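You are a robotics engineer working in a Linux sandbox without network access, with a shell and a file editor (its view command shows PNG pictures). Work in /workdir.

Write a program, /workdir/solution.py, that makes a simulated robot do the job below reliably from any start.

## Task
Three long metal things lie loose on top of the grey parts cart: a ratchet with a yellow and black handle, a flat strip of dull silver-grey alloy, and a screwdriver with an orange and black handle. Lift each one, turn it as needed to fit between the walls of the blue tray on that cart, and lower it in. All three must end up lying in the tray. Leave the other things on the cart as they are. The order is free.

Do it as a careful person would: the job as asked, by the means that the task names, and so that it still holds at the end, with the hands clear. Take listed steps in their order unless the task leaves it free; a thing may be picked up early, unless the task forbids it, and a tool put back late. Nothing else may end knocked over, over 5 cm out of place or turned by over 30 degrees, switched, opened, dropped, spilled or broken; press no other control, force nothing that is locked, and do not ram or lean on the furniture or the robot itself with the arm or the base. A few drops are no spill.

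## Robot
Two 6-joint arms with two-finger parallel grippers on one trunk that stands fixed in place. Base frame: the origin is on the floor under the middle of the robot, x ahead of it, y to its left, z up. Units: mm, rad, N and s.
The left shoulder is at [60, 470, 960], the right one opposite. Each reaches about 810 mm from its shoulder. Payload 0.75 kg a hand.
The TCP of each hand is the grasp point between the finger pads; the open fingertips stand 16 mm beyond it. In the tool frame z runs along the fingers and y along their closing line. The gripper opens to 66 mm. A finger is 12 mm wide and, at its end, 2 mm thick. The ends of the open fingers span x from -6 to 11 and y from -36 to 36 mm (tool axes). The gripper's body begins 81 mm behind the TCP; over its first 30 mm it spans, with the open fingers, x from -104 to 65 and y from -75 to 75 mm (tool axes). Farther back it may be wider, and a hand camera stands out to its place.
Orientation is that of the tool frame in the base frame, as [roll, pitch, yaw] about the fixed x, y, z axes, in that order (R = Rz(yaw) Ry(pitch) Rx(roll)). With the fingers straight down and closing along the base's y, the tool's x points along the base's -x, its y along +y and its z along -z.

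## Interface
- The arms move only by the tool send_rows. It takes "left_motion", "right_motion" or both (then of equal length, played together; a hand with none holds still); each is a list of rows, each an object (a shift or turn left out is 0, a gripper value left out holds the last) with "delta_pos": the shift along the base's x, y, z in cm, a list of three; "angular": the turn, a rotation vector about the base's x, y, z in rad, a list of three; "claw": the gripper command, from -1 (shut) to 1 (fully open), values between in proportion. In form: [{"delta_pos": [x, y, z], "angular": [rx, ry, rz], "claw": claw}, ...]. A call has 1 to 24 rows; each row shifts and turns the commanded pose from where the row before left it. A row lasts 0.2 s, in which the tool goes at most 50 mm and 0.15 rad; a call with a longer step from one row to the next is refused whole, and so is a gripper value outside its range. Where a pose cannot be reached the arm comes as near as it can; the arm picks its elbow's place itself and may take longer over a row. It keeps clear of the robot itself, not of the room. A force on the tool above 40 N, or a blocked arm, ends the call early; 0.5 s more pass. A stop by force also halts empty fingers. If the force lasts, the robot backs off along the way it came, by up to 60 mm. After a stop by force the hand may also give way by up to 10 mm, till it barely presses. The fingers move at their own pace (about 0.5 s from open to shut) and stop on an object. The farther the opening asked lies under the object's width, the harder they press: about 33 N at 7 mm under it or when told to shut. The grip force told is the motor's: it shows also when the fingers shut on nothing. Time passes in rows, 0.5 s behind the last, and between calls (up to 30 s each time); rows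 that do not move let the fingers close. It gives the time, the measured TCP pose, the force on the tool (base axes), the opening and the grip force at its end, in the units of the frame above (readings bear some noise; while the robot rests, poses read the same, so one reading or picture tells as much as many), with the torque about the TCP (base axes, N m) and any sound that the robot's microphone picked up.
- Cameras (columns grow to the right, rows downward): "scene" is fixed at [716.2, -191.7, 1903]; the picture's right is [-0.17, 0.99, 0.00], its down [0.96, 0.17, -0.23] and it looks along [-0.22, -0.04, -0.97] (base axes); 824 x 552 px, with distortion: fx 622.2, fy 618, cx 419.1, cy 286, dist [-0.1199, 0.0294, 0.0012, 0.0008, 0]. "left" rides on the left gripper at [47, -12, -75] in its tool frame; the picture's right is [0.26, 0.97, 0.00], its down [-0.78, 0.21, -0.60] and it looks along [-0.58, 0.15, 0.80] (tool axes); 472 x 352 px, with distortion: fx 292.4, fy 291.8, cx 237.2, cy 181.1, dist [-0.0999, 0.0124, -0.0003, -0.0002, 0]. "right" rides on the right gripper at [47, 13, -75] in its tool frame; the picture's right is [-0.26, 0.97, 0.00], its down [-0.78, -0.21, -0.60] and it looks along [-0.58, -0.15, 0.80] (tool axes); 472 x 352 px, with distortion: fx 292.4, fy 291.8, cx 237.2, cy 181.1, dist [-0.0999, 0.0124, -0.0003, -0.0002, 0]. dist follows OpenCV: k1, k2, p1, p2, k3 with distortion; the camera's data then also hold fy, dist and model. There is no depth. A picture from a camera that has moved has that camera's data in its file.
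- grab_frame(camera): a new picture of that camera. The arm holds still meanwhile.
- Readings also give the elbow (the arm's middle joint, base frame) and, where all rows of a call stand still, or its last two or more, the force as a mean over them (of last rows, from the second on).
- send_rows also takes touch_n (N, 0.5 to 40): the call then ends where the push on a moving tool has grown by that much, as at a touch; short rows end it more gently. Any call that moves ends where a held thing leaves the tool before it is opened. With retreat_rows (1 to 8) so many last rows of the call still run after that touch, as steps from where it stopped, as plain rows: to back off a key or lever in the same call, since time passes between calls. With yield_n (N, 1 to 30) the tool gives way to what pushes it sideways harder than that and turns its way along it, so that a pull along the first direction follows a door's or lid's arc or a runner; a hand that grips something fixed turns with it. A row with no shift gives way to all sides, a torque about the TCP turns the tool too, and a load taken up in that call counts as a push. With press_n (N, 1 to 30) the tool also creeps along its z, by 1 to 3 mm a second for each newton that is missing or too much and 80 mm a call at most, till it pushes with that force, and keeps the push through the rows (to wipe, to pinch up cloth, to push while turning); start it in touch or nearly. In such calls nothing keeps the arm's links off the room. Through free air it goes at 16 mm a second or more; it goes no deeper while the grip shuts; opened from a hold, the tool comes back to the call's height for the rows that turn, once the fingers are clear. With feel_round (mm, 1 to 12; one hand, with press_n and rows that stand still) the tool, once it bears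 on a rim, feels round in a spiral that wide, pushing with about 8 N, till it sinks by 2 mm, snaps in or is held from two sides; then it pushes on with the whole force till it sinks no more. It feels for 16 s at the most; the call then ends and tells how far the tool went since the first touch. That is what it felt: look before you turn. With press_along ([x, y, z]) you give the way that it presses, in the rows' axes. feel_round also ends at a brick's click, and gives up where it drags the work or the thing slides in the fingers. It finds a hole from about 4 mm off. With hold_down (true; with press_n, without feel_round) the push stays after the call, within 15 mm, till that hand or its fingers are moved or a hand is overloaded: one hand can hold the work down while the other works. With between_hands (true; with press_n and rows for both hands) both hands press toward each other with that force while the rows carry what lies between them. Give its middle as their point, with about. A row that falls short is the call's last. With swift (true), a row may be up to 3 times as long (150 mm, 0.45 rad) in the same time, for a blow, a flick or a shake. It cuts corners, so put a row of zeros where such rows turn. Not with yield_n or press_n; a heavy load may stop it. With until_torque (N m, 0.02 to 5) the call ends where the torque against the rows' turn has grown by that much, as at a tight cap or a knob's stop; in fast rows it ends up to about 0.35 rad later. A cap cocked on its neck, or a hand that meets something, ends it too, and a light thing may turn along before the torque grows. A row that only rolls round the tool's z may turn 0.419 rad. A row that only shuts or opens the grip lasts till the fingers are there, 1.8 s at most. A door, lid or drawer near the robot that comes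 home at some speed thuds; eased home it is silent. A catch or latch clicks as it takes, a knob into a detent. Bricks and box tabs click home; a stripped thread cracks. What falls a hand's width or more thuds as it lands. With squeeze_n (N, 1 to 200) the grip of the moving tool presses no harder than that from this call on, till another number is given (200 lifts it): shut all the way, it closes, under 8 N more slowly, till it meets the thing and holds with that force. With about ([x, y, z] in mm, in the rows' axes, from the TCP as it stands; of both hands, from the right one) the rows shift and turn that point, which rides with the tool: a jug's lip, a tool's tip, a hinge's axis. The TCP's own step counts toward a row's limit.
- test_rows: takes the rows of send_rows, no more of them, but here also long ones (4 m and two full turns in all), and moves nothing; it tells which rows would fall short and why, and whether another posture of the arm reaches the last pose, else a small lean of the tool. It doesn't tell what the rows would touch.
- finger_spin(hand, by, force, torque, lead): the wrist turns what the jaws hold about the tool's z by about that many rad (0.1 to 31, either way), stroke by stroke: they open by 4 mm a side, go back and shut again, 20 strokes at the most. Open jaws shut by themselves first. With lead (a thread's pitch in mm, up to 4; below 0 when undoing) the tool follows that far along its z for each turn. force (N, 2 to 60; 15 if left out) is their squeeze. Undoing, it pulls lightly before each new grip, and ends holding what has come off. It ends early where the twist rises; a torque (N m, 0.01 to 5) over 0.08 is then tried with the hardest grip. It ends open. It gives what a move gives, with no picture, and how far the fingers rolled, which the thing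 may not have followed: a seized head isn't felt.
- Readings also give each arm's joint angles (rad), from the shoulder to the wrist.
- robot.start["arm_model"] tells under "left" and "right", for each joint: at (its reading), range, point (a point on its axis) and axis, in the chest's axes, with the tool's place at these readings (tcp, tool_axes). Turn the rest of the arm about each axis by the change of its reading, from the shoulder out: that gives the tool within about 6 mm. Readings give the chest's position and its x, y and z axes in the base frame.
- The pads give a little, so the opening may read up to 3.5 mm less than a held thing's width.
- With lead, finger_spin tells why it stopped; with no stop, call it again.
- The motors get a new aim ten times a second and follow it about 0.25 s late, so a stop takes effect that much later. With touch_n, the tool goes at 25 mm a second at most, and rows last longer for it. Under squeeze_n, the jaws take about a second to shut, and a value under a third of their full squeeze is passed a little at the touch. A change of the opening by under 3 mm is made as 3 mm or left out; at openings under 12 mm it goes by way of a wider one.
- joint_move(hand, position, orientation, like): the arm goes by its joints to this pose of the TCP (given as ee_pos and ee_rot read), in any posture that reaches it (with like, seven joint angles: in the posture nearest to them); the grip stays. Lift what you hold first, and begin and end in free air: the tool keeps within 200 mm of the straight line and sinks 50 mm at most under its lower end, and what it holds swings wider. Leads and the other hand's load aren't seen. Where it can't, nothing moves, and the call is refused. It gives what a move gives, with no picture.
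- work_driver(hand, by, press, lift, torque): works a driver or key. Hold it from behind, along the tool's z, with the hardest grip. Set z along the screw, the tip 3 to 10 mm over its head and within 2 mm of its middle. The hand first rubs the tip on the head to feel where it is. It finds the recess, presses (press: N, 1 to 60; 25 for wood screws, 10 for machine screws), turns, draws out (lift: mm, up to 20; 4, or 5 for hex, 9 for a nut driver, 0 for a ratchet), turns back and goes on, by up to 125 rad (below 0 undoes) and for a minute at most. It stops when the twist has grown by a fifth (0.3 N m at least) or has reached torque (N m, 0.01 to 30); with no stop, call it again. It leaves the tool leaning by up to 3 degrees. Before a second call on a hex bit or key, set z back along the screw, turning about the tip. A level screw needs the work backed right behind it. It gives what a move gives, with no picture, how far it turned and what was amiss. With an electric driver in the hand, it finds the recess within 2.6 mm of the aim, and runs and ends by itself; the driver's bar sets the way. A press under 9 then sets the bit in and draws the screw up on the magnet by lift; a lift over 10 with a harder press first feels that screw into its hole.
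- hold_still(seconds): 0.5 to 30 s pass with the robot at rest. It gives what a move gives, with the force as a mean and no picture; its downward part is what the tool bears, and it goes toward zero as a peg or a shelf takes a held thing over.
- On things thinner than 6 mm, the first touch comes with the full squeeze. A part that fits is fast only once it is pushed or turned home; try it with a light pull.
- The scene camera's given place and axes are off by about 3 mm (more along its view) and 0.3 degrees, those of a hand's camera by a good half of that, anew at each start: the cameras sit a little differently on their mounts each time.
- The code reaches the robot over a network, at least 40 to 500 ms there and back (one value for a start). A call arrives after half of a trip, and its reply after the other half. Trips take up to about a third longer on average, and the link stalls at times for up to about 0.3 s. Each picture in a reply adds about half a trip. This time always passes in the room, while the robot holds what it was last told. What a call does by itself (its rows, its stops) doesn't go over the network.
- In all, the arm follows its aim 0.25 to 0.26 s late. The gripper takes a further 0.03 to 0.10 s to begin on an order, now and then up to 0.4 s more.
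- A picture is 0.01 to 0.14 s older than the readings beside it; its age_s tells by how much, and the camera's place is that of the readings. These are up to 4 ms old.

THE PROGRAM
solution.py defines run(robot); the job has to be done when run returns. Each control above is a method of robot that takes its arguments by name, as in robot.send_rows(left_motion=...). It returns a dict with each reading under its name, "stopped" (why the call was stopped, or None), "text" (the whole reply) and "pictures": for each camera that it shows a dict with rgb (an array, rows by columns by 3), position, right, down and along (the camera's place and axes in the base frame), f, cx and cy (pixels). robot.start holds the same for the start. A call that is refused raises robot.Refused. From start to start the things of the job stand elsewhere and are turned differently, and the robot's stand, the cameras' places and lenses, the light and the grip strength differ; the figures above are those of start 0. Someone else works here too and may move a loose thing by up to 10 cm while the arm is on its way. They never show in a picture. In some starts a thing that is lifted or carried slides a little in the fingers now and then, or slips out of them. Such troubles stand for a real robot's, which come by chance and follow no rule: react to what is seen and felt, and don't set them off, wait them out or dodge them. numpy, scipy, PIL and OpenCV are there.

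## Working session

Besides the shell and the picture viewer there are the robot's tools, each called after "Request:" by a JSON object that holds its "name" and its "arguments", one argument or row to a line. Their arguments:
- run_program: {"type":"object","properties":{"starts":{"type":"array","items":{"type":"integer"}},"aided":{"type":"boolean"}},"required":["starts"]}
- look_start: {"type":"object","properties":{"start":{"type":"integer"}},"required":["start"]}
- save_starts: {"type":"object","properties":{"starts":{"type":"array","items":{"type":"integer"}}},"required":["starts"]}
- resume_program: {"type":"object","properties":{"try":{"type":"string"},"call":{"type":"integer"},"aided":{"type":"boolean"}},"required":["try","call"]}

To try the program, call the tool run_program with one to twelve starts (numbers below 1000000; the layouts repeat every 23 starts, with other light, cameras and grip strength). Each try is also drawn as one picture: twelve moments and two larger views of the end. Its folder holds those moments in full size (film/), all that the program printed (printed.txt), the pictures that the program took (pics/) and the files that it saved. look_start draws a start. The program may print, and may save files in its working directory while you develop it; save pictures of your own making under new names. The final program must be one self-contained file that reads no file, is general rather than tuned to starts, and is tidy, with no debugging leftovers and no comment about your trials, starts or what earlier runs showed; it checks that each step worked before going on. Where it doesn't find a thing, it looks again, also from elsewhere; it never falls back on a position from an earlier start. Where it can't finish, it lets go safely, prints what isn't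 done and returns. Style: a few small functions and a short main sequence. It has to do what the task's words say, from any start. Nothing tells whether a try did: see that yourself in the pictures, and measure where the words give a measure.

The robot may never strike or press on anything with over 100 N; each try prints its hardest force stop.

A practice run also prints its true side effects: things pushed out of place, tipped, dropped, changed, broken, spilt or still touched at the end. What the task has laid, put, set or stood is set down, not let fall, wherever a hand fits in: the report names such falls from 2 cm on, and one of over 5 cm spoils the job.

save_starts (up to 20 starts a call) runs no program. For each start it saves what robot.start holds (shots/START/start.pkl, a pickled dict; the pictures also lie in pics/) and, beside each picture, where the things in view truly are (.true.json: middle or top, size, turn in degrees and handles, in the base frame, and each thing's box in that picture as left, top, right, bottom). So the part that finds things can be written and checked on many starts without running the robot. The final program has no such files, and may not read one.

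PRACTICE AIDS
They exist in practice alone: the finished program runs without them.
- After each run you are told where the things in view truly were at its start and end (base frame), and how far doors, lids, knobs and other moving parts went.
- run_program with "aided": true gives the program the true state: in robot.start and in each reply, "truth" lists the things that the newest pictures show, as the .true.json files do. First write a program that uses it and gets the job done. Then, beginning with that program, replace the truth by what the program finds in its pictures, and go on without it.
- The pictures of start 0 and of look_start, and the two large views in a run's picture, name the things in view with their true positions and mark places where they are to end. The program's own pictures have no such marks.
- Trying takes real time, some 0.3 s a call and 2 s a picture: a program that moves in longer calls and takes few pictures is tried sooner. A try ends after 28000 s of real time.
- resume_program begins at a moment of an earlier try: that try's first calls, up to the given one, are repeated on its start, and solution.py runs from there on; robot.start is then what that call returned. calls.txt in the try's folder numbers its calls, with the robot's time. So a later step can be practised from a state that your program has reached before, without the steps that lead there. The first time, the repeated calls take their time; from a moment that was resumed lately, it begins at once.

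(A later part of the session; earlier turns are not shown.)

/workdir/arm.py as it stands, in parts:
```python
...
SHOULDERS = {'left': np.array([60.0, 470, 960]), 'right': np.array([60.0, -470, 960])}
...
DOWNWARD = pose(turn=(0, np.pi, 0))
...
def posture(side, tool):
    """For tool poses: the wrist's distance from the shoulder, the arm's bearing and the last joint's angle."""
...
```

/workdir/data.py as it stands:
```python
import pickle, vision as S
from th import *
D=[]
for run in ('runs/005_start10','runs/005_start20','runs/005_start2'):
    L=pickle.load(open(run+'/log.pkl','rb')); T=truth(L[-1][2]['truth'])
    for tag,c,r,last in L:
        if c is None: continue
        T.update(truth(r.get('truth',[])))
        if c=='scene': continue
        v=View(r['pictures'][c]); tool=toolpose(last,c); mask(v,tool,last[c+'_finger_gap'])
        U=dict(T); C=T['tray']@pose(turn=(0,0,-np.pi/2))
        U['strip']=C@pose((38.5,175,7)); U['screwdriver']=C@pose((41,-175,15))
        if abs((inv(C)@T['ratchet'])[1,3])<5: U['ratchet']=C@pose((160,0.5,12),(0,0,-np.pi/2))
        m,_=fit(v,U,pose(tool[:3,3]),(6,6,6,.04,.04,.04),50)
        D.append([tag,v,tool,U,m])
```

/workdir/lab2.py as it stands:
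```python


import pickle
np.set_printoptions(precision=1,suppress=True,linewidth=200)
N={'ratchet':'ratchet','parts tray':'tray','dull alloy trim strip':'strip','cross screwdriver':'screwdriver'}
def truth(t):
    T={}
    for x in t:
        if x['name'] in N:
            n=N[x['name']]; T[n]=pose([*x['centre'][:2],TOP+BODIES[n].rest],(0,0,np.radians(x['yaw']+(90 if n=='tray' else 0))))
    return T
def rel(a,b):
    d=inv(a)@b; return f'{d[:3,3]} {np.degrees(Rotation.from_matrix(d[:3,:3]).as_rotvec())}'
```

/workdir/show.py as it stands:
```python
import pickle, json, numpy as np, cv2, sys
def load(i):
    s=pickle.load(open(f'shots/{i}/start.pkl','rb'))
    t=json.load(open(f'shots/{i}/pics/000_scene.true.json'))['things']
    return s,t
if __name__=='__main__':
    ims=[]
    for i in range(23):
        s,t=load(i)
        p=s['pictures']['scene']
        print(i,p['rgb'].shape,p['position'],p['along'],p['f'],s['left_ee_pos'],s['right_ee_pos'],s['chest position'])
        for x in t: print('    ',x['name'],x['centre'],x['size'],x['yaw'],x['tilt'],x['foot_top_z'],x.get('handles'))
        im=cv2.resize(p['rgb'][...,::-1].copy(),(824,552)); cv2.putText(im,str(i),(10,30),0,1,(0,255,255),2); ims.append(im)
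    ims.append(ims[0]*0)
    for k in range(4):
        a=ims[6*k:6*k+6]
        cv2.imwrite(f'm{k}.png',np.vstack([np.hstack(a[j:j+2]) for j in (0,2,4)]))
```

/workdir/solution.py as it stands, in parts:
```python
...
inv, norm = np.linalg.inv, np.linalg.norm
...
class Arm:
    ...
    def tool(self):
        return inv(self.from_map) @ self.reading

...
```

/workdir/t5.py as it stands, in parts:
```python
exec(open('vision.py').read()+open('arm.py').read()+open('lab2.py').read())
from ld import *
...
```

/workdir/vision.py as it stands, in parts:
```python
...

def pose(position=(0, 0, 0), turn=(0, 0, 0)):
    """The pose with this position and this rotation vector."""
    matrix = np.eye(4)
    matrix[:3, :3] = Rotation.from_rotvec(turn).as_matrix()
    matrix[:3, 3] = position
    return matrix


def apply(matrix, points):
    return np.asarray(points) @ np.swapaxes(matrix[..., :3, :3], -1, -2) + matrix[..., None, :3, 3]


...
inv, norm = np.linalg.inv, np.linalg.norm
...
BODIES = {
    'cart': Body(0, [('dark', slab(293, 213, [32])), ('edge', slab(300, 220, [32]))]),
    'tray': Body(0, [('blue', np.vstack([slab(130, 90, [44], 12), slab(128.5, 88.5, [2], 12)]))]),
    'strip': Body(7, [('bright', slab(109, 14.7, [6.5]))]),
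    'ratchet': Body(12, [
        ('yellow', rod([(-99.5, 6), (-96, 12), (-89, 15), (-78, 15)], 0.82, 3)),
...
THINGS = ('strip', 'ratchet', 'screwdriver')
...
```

View /workdir/r.png

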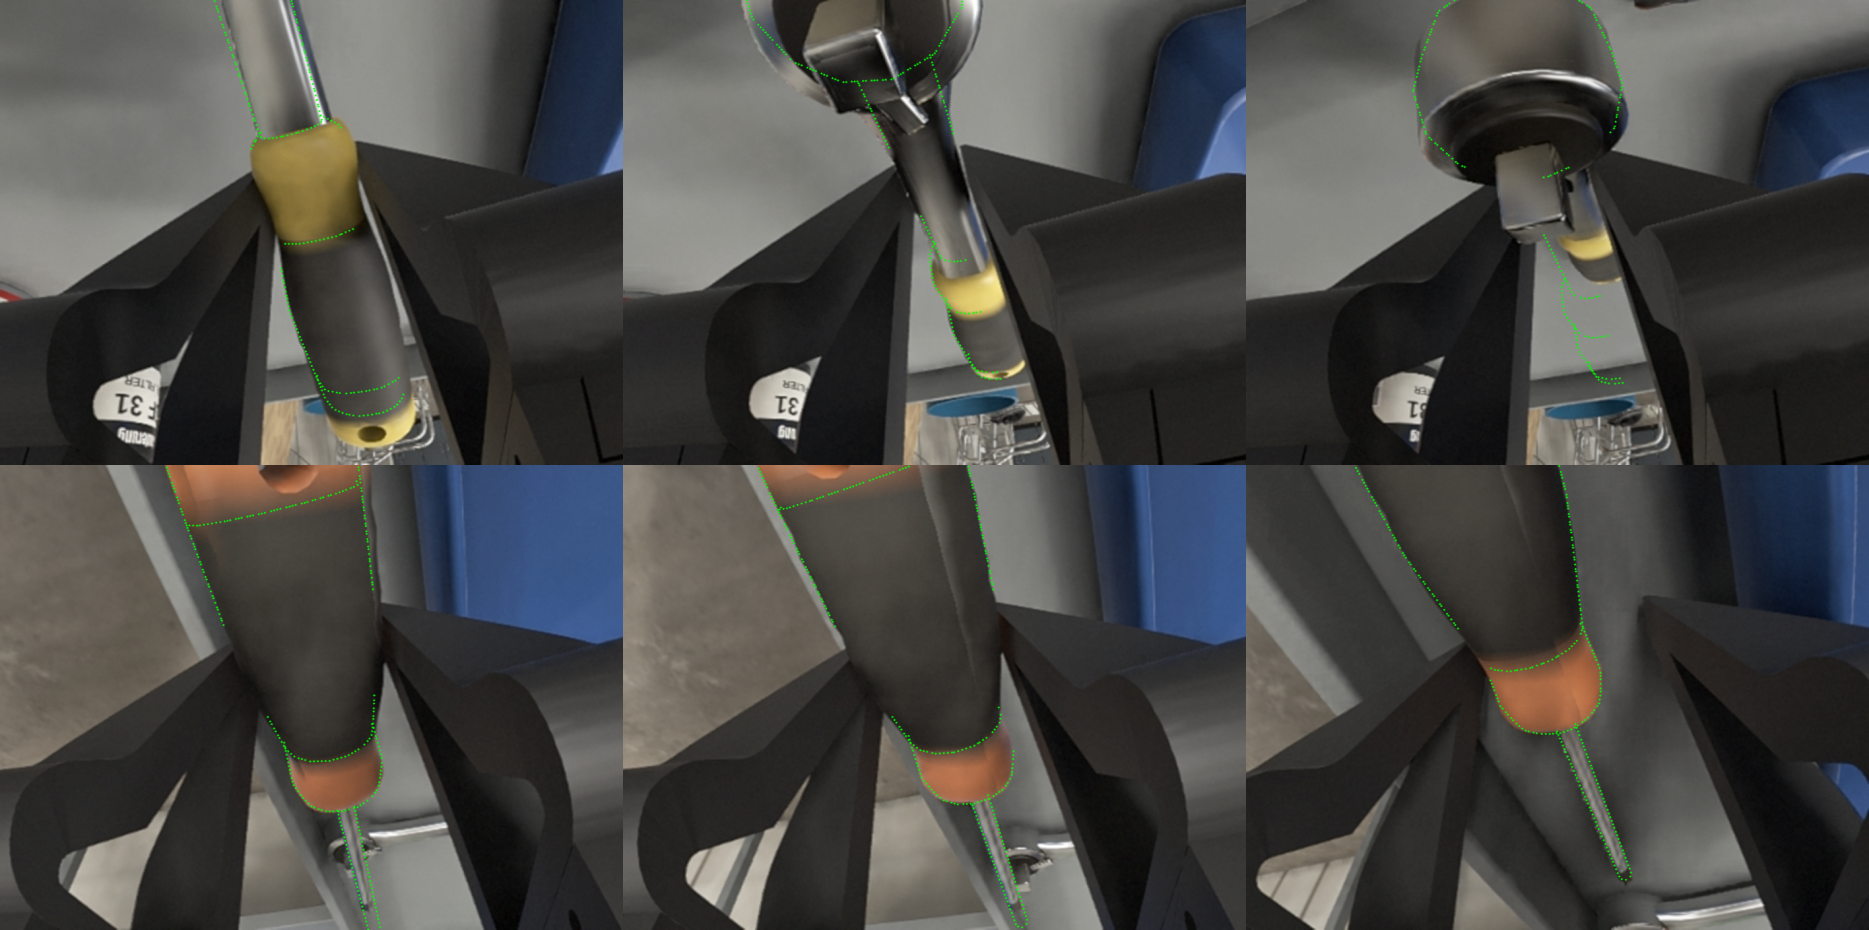

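```bash
cd /workdir && export OMP_NUM_THREADS=1
cat > t4.py <<'E'
from data import *
np.set_printoptions(precision=1,floatmode='fixed',formatter={'float':lambda x:f'{x:5.1f}'})
for i in range(16):
    print(f'{D[i][0]:9s}',*[f'{(inv(m)@tool)[:3,3]-tool[:3,3]} {np.degrees(Rotation.from_matrix(inv(m)[:3,:3]).as_rotvec())} |' for tag,v,tool,U,m in D[i::16]])
E
python3 t4.py; sed -n '/^def run/,$p' runs/005_start10/solution.py; python3 -c "
import pickle;s=pickle.load(open('shots/0/start.pkl','rb'));print(s['arm_model']['left'])"
```

```text
strip140  [  3.2   5.5   4.7] [ -1.4  -0.5  -1.7] | [ -0.7  -1.3   7.5] [ -2.9  -3.0   2.3] | [  0.2   3.1   1.8] [  1.0  -0.1  -1.8] |
strip100  [  0.2   3.2   3.1] [  0.3  -2.2  -1.6] | [ -0.2  -1.5   6.9] [ -2.8  -3.3   2.3] | [  1.2   4.6   1.5] [  0.8   0.1  -1.7] |
strip70   [  1.7   0.6   3.2] [  1.2  -2.8  -1.4] | [ -0.5  -2.7   6.6] [ -1.7  -4.2   2.4] | [  0.9   7.0   0.9] [ -0.0  -0.2  -1.9] |
trayL140  [  0.7  -1.9   2.9] [ -0.4   1.9  -2.4] | [ -2.8 -12.6   3.9] [ -3.7  -1.3   0.7] | [ -3.3   2.4   4.5] [  1.1   2.4  -1.0] |
trayL85   [ -2.4  -3.4   4.2] [ -0.8   1.6  -2.2] | [ -4.0 -11.1  -0.7] [ -3.0  -1.7   0.5] | [ -4.1   1.6   5.3] [  0.8   2.2  -0.8] |
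sdL140    [  1.6   0.5   3.6] [ -1.0   0.4  -2.0] | [ -6.8 -11.9   7.8] [ -4.7  -0.8   0.9] | [  5.4   9.5   1.4] [ -0.7   0.8  -1.4] |
sdL100    [  3.0   0.4   4.8] [ -1.4   0.8  -1.9] | [ -9.9 -10.3   6.0] [ -1.8   3.1  -0.0] | [  6.7   8.4   2.5] [ -0.5   1.3  -1.4] |
sdL70     [  2.6  -0.1   4.9] [ -1.2   0.7  -1.7] | [ -8.6  -7.7  10.2] [ -5.8   0.3   0.6] | [  5.5   7.7   2.6] [  0.2   0.8  -1.2] |
sdR140    [  4.8   0.4   2.3] [ -1.6   1.7   0.9] | [ -8.3   4.7   2.1] [ -1.5  -0.4  -1.6] | [  5.3   4.4   1.3] [ -3.0  -3.7  -0.8] |
sdR100    [  3.0  -0.8   1.5] [ -1.6   0.9   1.0] | [ -0.8   0.9   4.8] [  0.1   2.5  -2.7] | [  6.9   3.0   1.6] [ -2.3  -2.0  -0.8] |
sdR70     [  3.0  -0.9   1.5] [ -1.4   1.1   1.0] | [  0.5   0.1   4.8] [  0.1   3.1  -3.1] | [  5.5   4.2   1.5] [ -2.9  -2.1  -0.2] |
ra140     [  0.5   3.2  -6.9] [ -0.0  -0.7  -0.0] | [ -0.1  -1.6  -5.0] [  4.2   2.3  -3.1] | [ -0.7   8.7  -5.9] [ -1.3  -3.4   0.5] |
ra100     [ -0.1   2.6  -3.3] [ -0.8  -0.6   0.3] | [ -2.9  -2.2   0.8] [  1.3   0.4  -1.8] | [  2.9  12.4  -7.1] [ -0.8  -3.1   1.0] |
ra70      [  0.3   2.2  -3.1] [ -0.8  -0.7   0.6] | [  1.3  -5.6   1.8] [  3.0   2.8  -2.8] | [ -8.9   7.2   6.7] [ -2.6  -1.6   0.7] |
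trayR140  [  2.3  -1.7  -1.5] [ -0.2   0.3   0.9] | [ -1.0  -7.6   0.7] [  2.4   3.7  -2.7] | [ -9.2   7.4   3.0] [ -0.9  -3.9   0.0] |
trayR85   [ -3.1  -4.1  -1.6] [ -0.1  -0.5   0.2] | [  0.1  -7.5  -0.1] [  2.1   3.3  -2.3] | [-12.9   3.7   1.9] [ -0.2  -3.8   0.2] |
def run(robot):
    L=Arm(robot,'left'); A=Arm(robot,'right')
    T={t['name']:t for t in robot.start['truth']}
    st=np.array(T['dull alloy trim strip']['centre']); yaw=np.radians(T['dull alloy trim strip']['yaw'])
    u=np.array([np.cos(yaw),np.sin(yaw),0]); v=np.array([-u[1],u[0],0])
    sd=np.array(T['cross screwdriver']['centre'])-35*u
    tr=np.array(T['parts tray']['centre']); ra=np.array(T['ratchet']['centre'])
    L.go([300,420,1060]); A.go([300,-420,max(1060,A.p[2])]); L.snap('clear','scene')
    def visit(a,tag,p,y,hs=(140,100,70),pit=None):
        R=tool(y,pitch_for(a.h,p,y) if pit is None else pit)
        for dz in hs:
            q=p+[0,0,dz]; w=q-200*R[:,2]-SH[a.h]; d=np.linalg.norm(w)
            if d>575: q=q-w*[1,1,0]/np.hypot(*w[:2])*(d-575)
            a.go(q,R,claw=0.35,still=2); a.snap(f'{tag}{dz}',a.h)
            if a.last['stopped']: print(tag,dz,a.last['stopped'])
        a.snap(tag,'scene')
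        a.go(a.p+[0,0,90]-np.r_[w[:2]/np.hypot(*w[:2])*40,0])
    visit(L,'strip',st-15*u,yaw)
    visit(L,'trayL',tr-45*u-[0,0,10],yaw+np.pi/2,(140,85),np.radians(10))
    visit(L,'sdL',sd,yaw)
    L.go([300,420,1060],tool(0))
    visit(A,'sdR',sd,yaw)
    visit(A,'ra',ra-15*v,yaw+np.pi/2)
    visit(A,'trayR',tr-[0,0,10],yaw+np.pi/2,(140,85))
    LOG.append(('start',None,robot.start,None))
    save()
{'at': [0.86656, 0.06301, 0.0, 1.45054, -0.00035, 1.64043, 0.86568], 'range': [[-3.05433, 3.05433], [-1.81514, 1.22173], [0.0, 0.0], [0.03491, 3.10669], [-3.05433, 3.05433], [-1.8326, 2.19911], [-3.05433, 3.05433]], 'point': [[60.0, 470.0, -48.0], [60.0, 470.0, 0.0], [60.0, 470.0, 0.0], [110.7, 410.3, 295.7], [240.0, 258.1, 307.1], [304.6, 182.0, 312.8], [303.8, 183.1, 208.1]], 'axis': [[0.0, 0.0, -1.0], [0.7622, 0.6474, 0.0], [0.0, 0.0, 0.0], [0.7622, 0.6474, 0.0], [-0.6463, 0.7609, -0.0572], [0.7621, 0.6474, 0.0003], [0.0078, -0.0097, 0.9999]], 'slides': [False, False, False, False, False, False, False], 'tcp': [303.1, 184.0, 113.1], 'tool_axes': [[-1.0, 0.0, 0.007], [0.0001, 1.0, 0.0097], [-0.007, 0.0097, -0.9999]]}
```

```bash
cd /workdir && export OMP_NUM_THREADS=1 && python3 - <<'E'
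s=open('vision.py').read()
a=s.index('def pose('); b=s.index('def apply')
s=s[:a]+'''def pose(position=(0, 0, 0), turn=(0, 0, 0)):
    """The pose with this position and rotation vector. Arrays among their numbers give a stack of poses."""
    numbers = np.stack(np.broadcast_arrays(*position, *turn), -1).astype(float)
    matrix = np.tile(np.eye(4), numbers.shape[:-1] + (1, 1))
    matrix[..., :3, :3] = Rotation.from_rotvec(numbers[..., 3:]).as_matrix()
    matrix[..., :3, 3] = numbers[..., :3]
    return matrix


'''+s[b:]
open('vision.py','w').write(s)
E
cat > plan.py <<'E'


# ---------------------------------------------------------------- planning

# Where along a thing it balances, how far from there it can be held, its width there, how far
# the fingertips pass its axis, and how far the hand may roll about it.
Hold = namedtuple('Hold', 'middle leeway width bite roll')
HOLDS = {'strip': Hold(0, 50, 32, 6, 0.08), 'ratchet': Hold(32, 6, 15, 12, 0.25),
         'screwdriver': Hold(-40, 6, 32, 11, 0.25)}
TRAY_FLOOR = 3
LANES = (-46, 46, 0)


def walls(half_x, half_y, thickness, height):
    """Four walls around a floor, each as its lowest and its highest corner."""
    corners = np.array([(1, 1), (1, -1), (-1, -1), (-1, 1), (1, 1)]) * (half_x - thickness / 2, half_y - thickness / 2)
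    return [(np.r_[np.minimum(a, b) - thickness / 2, -99], np.r_[np.maximum(a, b) + thickness / 2, height])
            for a, b in zip(corners, corners[1:])]


BLOCKS = {'cart': walls(300, 220, 7, 32), 'tray': walls(130, 90, 3, 45),
          **{name: [(points.min(0), points.max(0)) for _, points in BODIES[name].parts] for name in THINGS}}


def clearance(points, world, but):
    """For each point, its distance from the nearest wall or thing, leaving one thing out."""
    room = np.inf
    for name in set(world) - {but}:
        x, y, z = np.moveaxis(apply(inv(world[name]), points), -1, 0).astype(np.float32)
        for low, high in BLOCKS[name]:
            (cx, cy, cz), (hx, hy, hz) = ((high + low) / 2).tolist(), ((high - low) / 2).tolist()
            room = np.minimum(room, np.maximum(np.maximum(abs(x - cx) - hx, abs(y - cy) - hy), z - cz - hz))
    return room


def both_sides(*lines):
    """Points every few millimetres along these broken lines and their mirror images in y."""
    points = np.vstack([np.linspace(a, b, 2 + int(norm(np.subtract(a, b)) / 9))
                        for line in lines for a, b in zip(line, line[1:])])
    return np.vstack([points, points * (1, -1, 1)])


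def hand_edges(gap):
    """The outer edges of the fingers, the gripper's body and its cameras, in the tool frame."""
    tip, root = gap / 2 + 2, gap / 2 + 28
    return both_sides([(-3, tip, 16), (-20, root, -45), (-20, 75, -81)], [(8, tip, 16), (27, root, -45), (20, 75, -81)],
                      [(37, 25, -77), (62, 25, -77), (65, 25, -110)], [(-60, 25, -103), (-104, 25, -103), (-110, 25, -135)])


def crowding(points, world, but, margin):
    """A cost that grows as the points come nearer to anything than the margin."""
    return norm(np.maximum(margin - clearance(points, world, but), 0), 6, axis=-1) ** 2 / 8


def strain(side, tool, world, name):
    """The cost of tool poses at a thing: a stretched arm, a wound-up wrist, a hand near a wall."""
    stretch, _, twist = posture(side, pose((0, 0, 30)) @ tool)
    return (np.maximum((stretch - 530) / 20, 0) ** 3 + np.maximum((abs(twist) - 2) / 0.4, 0) ** 4
            + crowding(apply(tool, hand_edges(HOLDS[name].width + 8)), world, name, 9))


def grasp_for(name, flip, choice):
    """Tool poses in a thing's frame; choice sets the place along it and the hand's pitch and roll."""
    hold = HOLDS[name]
    along, pitch, roll = hold.middle + hold.leeway * np.tanh(choice[0] / 2), 0.3 * choice[1], hold.roll * choice[2]
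    bite = np.minimum(hold.bite, (BODIES[name].rest - (hold.width / 2 + 4) * abs(np.sin(roll))) / np.cos(roll))
    height = 16 * np.cos(pitch) + 6 * abs(np.sin(pitch)) - bite
    return (pose((along, 0, 0), (0, 0, flip)) @ pose(turn=(roll, 0, 0))
            @ pose((0, 0, height), (0, -pitch, 0)) @ DOWNWARD)


def berth_for(name, lane, flip, choice):
    """Poses of a thing in the tray's frame; choice shifts and turns it a little in its lane."""
    x, y, roll, pitch, yaw = (choice.T * (5, 5, 0.2, 0.025, 0.03)).T
    return pose((x, lane + y, TRAY_FLOOR + BODIES[name].rest), (0, 0, flip + yaw)) @ pose(turn=(roll, pitch, 0))


def berth_cost(side, world, name, berth, grasp):
    edges = both_sides(*[[(low[0], high[1], 0), (high[0], high[1], 0)] for low, high in BLOCKS[name]])
    place = world['tray'] @ berth
    return strain(side, place @ grasp, world, name) + crowding(apply(place, edges), world, name, 14) / 2


def cheapest(cost, size):
    """The least of cost(choice) + |choice|^2 and its choice, found by a shrinking random search."""
    rng, best = np.random.default_rng(0), np.zeros((size, 12))
    for spread in np.geomspace(1.2, 0.08, 12):
        choices = np.c_[best, np.repeat(best, 8, 1) + spread * rng.normal(size=(size, 96))]
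        costs = cost(choices) + (choices ** 2).sum(0)
        best = choices[:, costs.argsort()[:12]]
    return costs.min(), best[:, 0]


Plan = namedtuple('Plan', 'cost name lane side grasp berth')


def plan_transfer(world, name, lane):
    """The best arm, grasp and berth to bring a thing into a lane."""
    plans = []
    for side, flip, way in itertools.product(SHOULDERS, (0, np.pi), (0, np.pi)):
        def cost(choice):
            grasp = grasp_for(name, flip, choice[:3])
            return (strain(side, world[name] @ grasp, world, name)
                    + berth_cost(side, world, name, berth_for(name, lane, way, choice[3:]), grasp))
        least, choice = cheapest(cost, 8)
        plans.append(Plan(least, name, lane, side, grasp_for(name, flip, choice[:3]), berth_for(name, lane, way, choice[3:])))
    return min(plans, key=lambda plan: plan.cost)
E
cat > tp.py <<'E'
exec(open('vision.py').read()+open('arm.py').read()+open('plan.py').read()+open('lab2.py').read())
from show import load
import time,sys
def W_(i):
    W=truth(load(i)[1]); W['cart']=W['tray']@pose((0,-190,0),(0,0,-np.pi/2)); return W
def desc(W,p):
    o=f'{p.name[:5]} {p.cost:5.1f} {p.side[0]} s{p.grasp[0,3]:4.0f} p{np.degrees(np.arcsin(p.grasp[0,2])):4.0f} at {p.berth[0,3]:3.0f} {p.berth[1,3]:3.0f}'
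    for P in (W[p.name],W['tray']@p.berth):
        T=P@p.grasp; st,_,tw=posture(p.side,T); y=np.cross([0,0,1],P[:3,0])
        o+=f' | st {st:3.0f} tw {np.degrees(tw):4.0f} r {np.degrees(np.arctan2(T[:3,2]@y,-T[2,2])):3.0f} c {clearance(apply(T,hand_edges(HOLDS[p.name].width+8)),W,p.name).min():2.0f}'
    return o
if __name__=='__main__':
  for i in map(int,sys.argv[1:]):
    W=W_(i); t0=time.time()
    P={(n,l):plan_transfer(W,n,l) for n in THINGS for l in LANES}
    best=min(itertools.permutations(LANES),key=lambda ls:sum(P[k].cost for k in zip(THINGS,ls)))
    print(i,f'{time.time()-t0:.1f}s',[[round(P[n,l].cost) for l in LANES] for n in THINGS])
    for k in zip(THINGS,best): print('   ',desc(W,P[k]),flush=True)
E
python3 tp.py $(seq 0 11) > a.txt & python3 tp.py $(seq 12 22) > b.txt; wait; cat a.txt b.txt
```

```text
0 2.9s [[30, 27, 23], [11, 14, 10], [11, 10, 8]]
    strip  23.3 l s -26 p  32 at   2   2 | st 549 tw  -40 r   6 c -0 | st 543 tw  113 r -11 c 10
    ratch  11.3 r s  35 p -33 at  -4 -43 | st 547 tw   -6 r   5 c  9 | st 556 tw  -22 r   3 c  6
    screw   9.8 l s -41 p  14 at   1  38 | st 537 tw    9 r  -1 c  3 | st 542 tw   95 r  -0 c  7
1 3.1s [[44, 38, 38], [3, 3, 3], [8, 9, 8]]
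    strip  38.1 l s -27 p  34 at  -1  43 | st 551 tw  -16 r   7 c  0 | st 551 tw -122 r  16 c  1
    ratch   2.8 r s  33 p -24 at   1 -45 | st 541 tw   17 r   4 c 15 | st 525 tw   -4 r   6 c  9
    screw   8.0 r s -41 p  15 at  -3  -2 | st 474 tw -107 r  -1 c  3 | st 541 tw   -3 r  -0 c 29
2 3.3s [[10, 10, 9], [13, 16, 13], [8, 7, 6]]
    strip   8.9 l s -22 p  12 at   1   1 | st 543 tw  -21 r   1 c  3 | st 531 tw -104 r   3 c 26
    ratch  13.2 r s  35 p -36 at  -6 -43 | st 553 tw    5 r   6 c  9 | st 549 tw  -14 r   5 c  5
    screw   6.7 l s -40 p  11 at   1  43 | st 529 tw   20 r  -1 c  3 | st 523 tw -102 r  -6 c  9
3 3.3s [[8, 8, 7], [14, 14, 14], [6, 7, 6]]
    strip   6.8 l s  -9 p  10 at  -1   0 | st 535 tw  -26 r   0 c  3 | st 500 tw -105 r  -0 c 30
    ratch  13.7 l s  32 p  -1 at  -0  45 | st 565 tw   90 r  24 c  4 | st 538 tw  -97 r  25 c 26
    screw   6.3 l s -39 p  -6 at  -1 -44 | st 530 tw   13 r  -1 c  3 | st 513 tw   83 r  -7 c  8
4 3.2s [[37, 36, 33], [6, 6, 5], [14, 15, 13]]
    strip  33.2 l s -34 p  26 at  -0   1 | st 558 tw  -19 r   7 c  0 | st 562 tw -120 r  20 c  5
    ratch   5.7 r s  34 p -30 at  -4 -46 | st 547 tw   11 r   7 c  9 | st 537 tw  -12 r  10 c  8
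    screw  14.6 r s -41 p  20 at  -5  44 | st 509 tw -113 r   1 c  3 | st 556 tw    0 r  13 c  9
5 3.1s [[11, 10, 10], [18, 22, 19], [6, 6, 5]]
    strip   9.7 l s -25 p  13 at  -1   1 | st 543 tw  -30 r   1 c  3 | st 508 tw   98 r  -2 c 28
    ratch  17.8 l s  33 p  -1 at   1 -47 | st 534 tw  -98 r  42 c  2 | st 433 tw -106 r  38 c 19
    screw   5.7 l s -41 p  -3 at   0  45 | st 532 tw   10 r  -1 c  4 | st 508 tw -100 r  -8 c  8
6 3.1s [[9, 9, 8], [17, 19, 18], [6, 6, 6]]
    strip   8.0 l s -19 p  10 at   1  -0 | st 541 tw  -26 r   1 c  3 | st 509 tw   96 r   0 c 29
    ratch  17.3 l s  31 p -13 at  -1 -46 | st 550 tw  -65 r  35 c  1 | st 437 tw  -41 r  34 c 18
    screw   6.4 l s -41 p  -4 at  -1  43 | st 534 tw   13 r  -1 c  3 | st 486 tw   85 r   6 c  8
7 3.3s [[33, 30, 26], [9, 12, 9], [16, 11, 9]]
    strip  25.8 l s -23 p  32 at  -0   1 | st 555 tw  -38 r   7 c -0 | st 546 tw  114 r -13 c  9
    ratch   8.7 r s  34 p -32 at  -4 -42 | st 544 tw   -2 r   4 c 10 | st 554 tw  -21 r   4 c  6
    screw  11.0 l s -40 p  16 at  -1  41 | st 539 tw   10 r  -0 c  2 | st 546 tw   97 r  -1 c  5
8 3.4s [[17, 16, 15], [12, 12, 10], [8, 7, 6]]
    strip  17.2 l s -36 p  15 at   0 -47 | st 554 tw  -27 r   0 c  2 | st 540 tw  107 r -18 c 11
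    ratch   9.7 r s  34 p -36 at  -8   2 | st 536 tw    9 r  -2 c 15 | st 548 tw  -25 r   0 c  7
    screw   6.6 l s -40 p  10 at  -0  45 | st 534 tw   15 r   0 c  3 | st 534 tw   96 r   7 c  8
9 3.4s [[10, 9, 9], [18, 22, 20], [7, 7, 6]]
    strip   8.5 l s -21 p  11 at   1   1 | st 542 tw  -23 r   1 c  3 | st 527 tw   98 r   0 c 29
    ratch  18.1 l s  32 p   1 at   1 -45 | st 544 tw   90 r  42 c  2 | st 430 tw   80 r  41 c 15
    screw   6.8 l s -40 p   7 at   1  46 | st 523 tw   17 r  -2 c  3 | st 520 tw -102 r  -9 c  8
10 3.2s [[53, 47, 53], [18, 21, 17], [26, 25, 22]]
    strip  47.3 l s -33 p  35 at   4  44 | st 560 tw  -30 r   7 c -1 | st 552 tw  121 r -14 c  0
    ratch  18.2 r s  34 p -38 at  -8 -45 | st 563 tw   17 r   5 c  7 | st 548 tw   -5 r   4 c  5
    screw  22.5 r s -41 p  31 at  -3   1 | st 543 tw -116 r   2 c -0 | st 559 tw   -6 r   0 c 11
11 3.1s [[49, 43, 46], [7, 8, 6], [19, 19, 18]]
    strip  42.8 l s -33 p  39 at   0  44 | st 548 tw  138 r   5 c -0 | st 549 tw  -56 r -14 c  0
    ratch   5.6 r s  33 p -32 at  -2  -0 | st 547 tw   11 r   3 c 11 | st 547 tw  -13 r   0 c  8
    screw  19.1 r s -39 p  22 at  -4 -41 | st 526 tw -116 r   1 c  1 | st 561 tw  -11 r  -8 c  7
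12 2.9s [[43, 38, 36], [4, 6, 4], [15, 16, 14]]
    strip  35.6 l s -36 p  28 at  -0   4 | st 560 tw  -26 r   6 c  0 | st 562 tw  117 r -17 c  6
    ratch   4.5 r s  33 p -29 at  -1 -44 | st 541 tw    6 r   5 c 11 | st 539 tw  -17 r   7 c  8
    screw  15.8 r s -40 p  21 at  -4  46 | st 517 tw -116 r   0 c  2 | st 559 tw   -3 r  15 c  8
13 3.2s [[8, 7, 6], [23, 35, 26], [23, 19, 20]]
    strip   6.3 l s   1 p  -6 at   1   1 | st 529 tw   17 r  -1 c  3 | st 531 tw  125 r  -4 c 26
    ratch  22.7 l s  32 p  34 at  -0 -46 | st 556 tw -106 r  37 c  2 | st 468 tw -130 r  33 c 22
    screw  18.7 l s -40 p  25 at  -0  46 | st 551 tw   60 r -28 c  1 | st 521 tw  -73 r -26 c 10
14 3.3s [[31, 34, 28], [1, 2, 1], [7, 7, 7]]
    strip  27.9 l s -32 p  26 at  -2   2 | st 555 tw  -15 r   6 c  0 | st 559 tw -117 r  19 c  6
    ratch   1.4 r s  32 p -18 at   1 -45 | st 536 tw   10 r   4 c 16 | st 532 tw   -8 r   7 c  9
    screw   7.5 r s -41 p  14 at  -1  45 | st 462 tw -112 r   0 c  3 | st 540 tw   -4 r   9 c  8
15 3.4s [[43, 40, 38], [3, 3, 2], [10, 11, 9]]
    strip  38.1 l s -28 p  34 at  -0   4 | st 556 tw  -34 r   7 c -0 | st 565 tw  113 r -13 c  7
    ratch   3.0 r s  32 p -26 at  -0  45 | st 525 tw   10 r  -4 c 22 | st 540 tw  -15 r -10 c 10
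    screw  10.3 r s -41 p  18 at  -2 -41 | st 508 tw -120 r  -0 c  3 | st 545 tw  -17 r  -5 c  8
16 3.2s [[10, 9, 8], [11, 12, 9], [8, 7, 7]]
    strip   9.6 l s -19 p  11 at   0 -46 | st 540 tw  -16 r   1 c  3 | st 537 tw -101 r  14 c 10
    ratch   9.4 r s  34 p -34 at  -1  -1 | st 554 tw   12 r   5 c  9 | st 551 tw   -9 r   1 c  7
    screw   7.4 l s -40 p  13 at   1  43 | st 545 tw   27 r   1 c  3 | st 536 tw  106 r   7 c  8
17 3.0s [[21, 20, 16], [5, 6, 4], [12, 12, 11]]
    strip  16.4 l s -34 p  15 at  -1   1 | st 555 tw  -12 r   1 c  2 | st 541 tw -103 r  14 c 13
    ratch   4.9 r s  35 p -30 at   1 -44 | st 546 tw   18 r   7 c  9 | st 531 tw   -4 r   8 c  8
    screw  12.2 r s -41 p  19 at  -3  44 | st 490 tw -109 r   1 c  2 | st 550 tw    6 r  13 c  8
18 3.1s [[11, 11, 10], [16, 20, 17], [6, 6, 6]]
    strip   9.9 l s -28 p  12 at   1  -0 | st 547 tw  -34 r   0 c  3 | st 529 tw -115 r   1 c 29
    ratch  16.3 l s  32 p -17 at   1 -46 | st 547 tw  -67 r  34 c  2 | st 437 tw  -47 r  33 c 19
    screw   6.2 l s -40 p  -5 at  -0  44 | st 522 tw    7 r  -1 c  3 | st 500 tw -102 r  -7 c  8
19 3.3s [[16, 15, 14], [9, 14, 9], [7, 6, 6]]
    strip  14.0 l s -33 p  15 at   0   2 | st 552 tw  -30 r   1 c  2 | st 527 tw  100 r  -3 c 25
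    ratch   8.8 r s  33 p -31 at  -5 -44 | st 540 tw  -10 r   5 c  9 | st 557 tw  -27 r   5 c  7
    screw   6.3 l s -40 p   7 at   0  45 | st 527 tw   12 r   0 c  3 | st 524 tw   91 r   8 c  8
20 3.3s [[30, 34, 26], [12, 13, 11], [18, 19, 18]]
    strip  25.8 l s -32 p  24 at  -1  -1 | st 554 tw  -14 r   7 c  0 | st 553 tw -117 r  20 c  6
    ratch  11.6 r s  33 p -34 at  -4 -44 | st 559 tw   20 r   6 c  8 | st 542 tw    1 r   3 c  6
    screw  18.5 r s -41 p  28 at  -4  42 | st 511 tw -116 r   3 c -0 | st 547 tw    6 r  12 c  9
21 3.3s [[28, 33, 23], [3, 4, 3], [13, 13, 11]]
    strip  22.9 l s -23 p  27 at   2   2 | st 548 tw  -19 r   6 c  0 | st 550 tw -119 r  17 c  7
    ratch   3.4 r s  34 p -27 at   0 -46 | st 540 tw   11 r   3 c 15 | st 536 tw  -14 r  10 c 10
    screw  12.6 r s -41 p  20 at  -3  46 | st 499 tw -115 r   1 c  2 | st 549 tw   -1 r  14 c  8
22 3.2s [[19, 17, 16], [5, 4, 4], [13, 13, 12]]
    strip  15.6 l s -34 p  14 at  -1   1 | st 555 tw  -16 r   1 c  3 | st 534 tw -108 r  13 c 14
    ratch   4.6 r s  33 p -30 at  -4 -44 | st 539 tw   12 r   5 c 10 | st 530 tw  -13 r   9 c  8
    screw  12.8 r s -41 p  20 at  -1  45 | st 503 tw -114 r   0 c  2 | st 552 tw    0 r  14 c  8
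```

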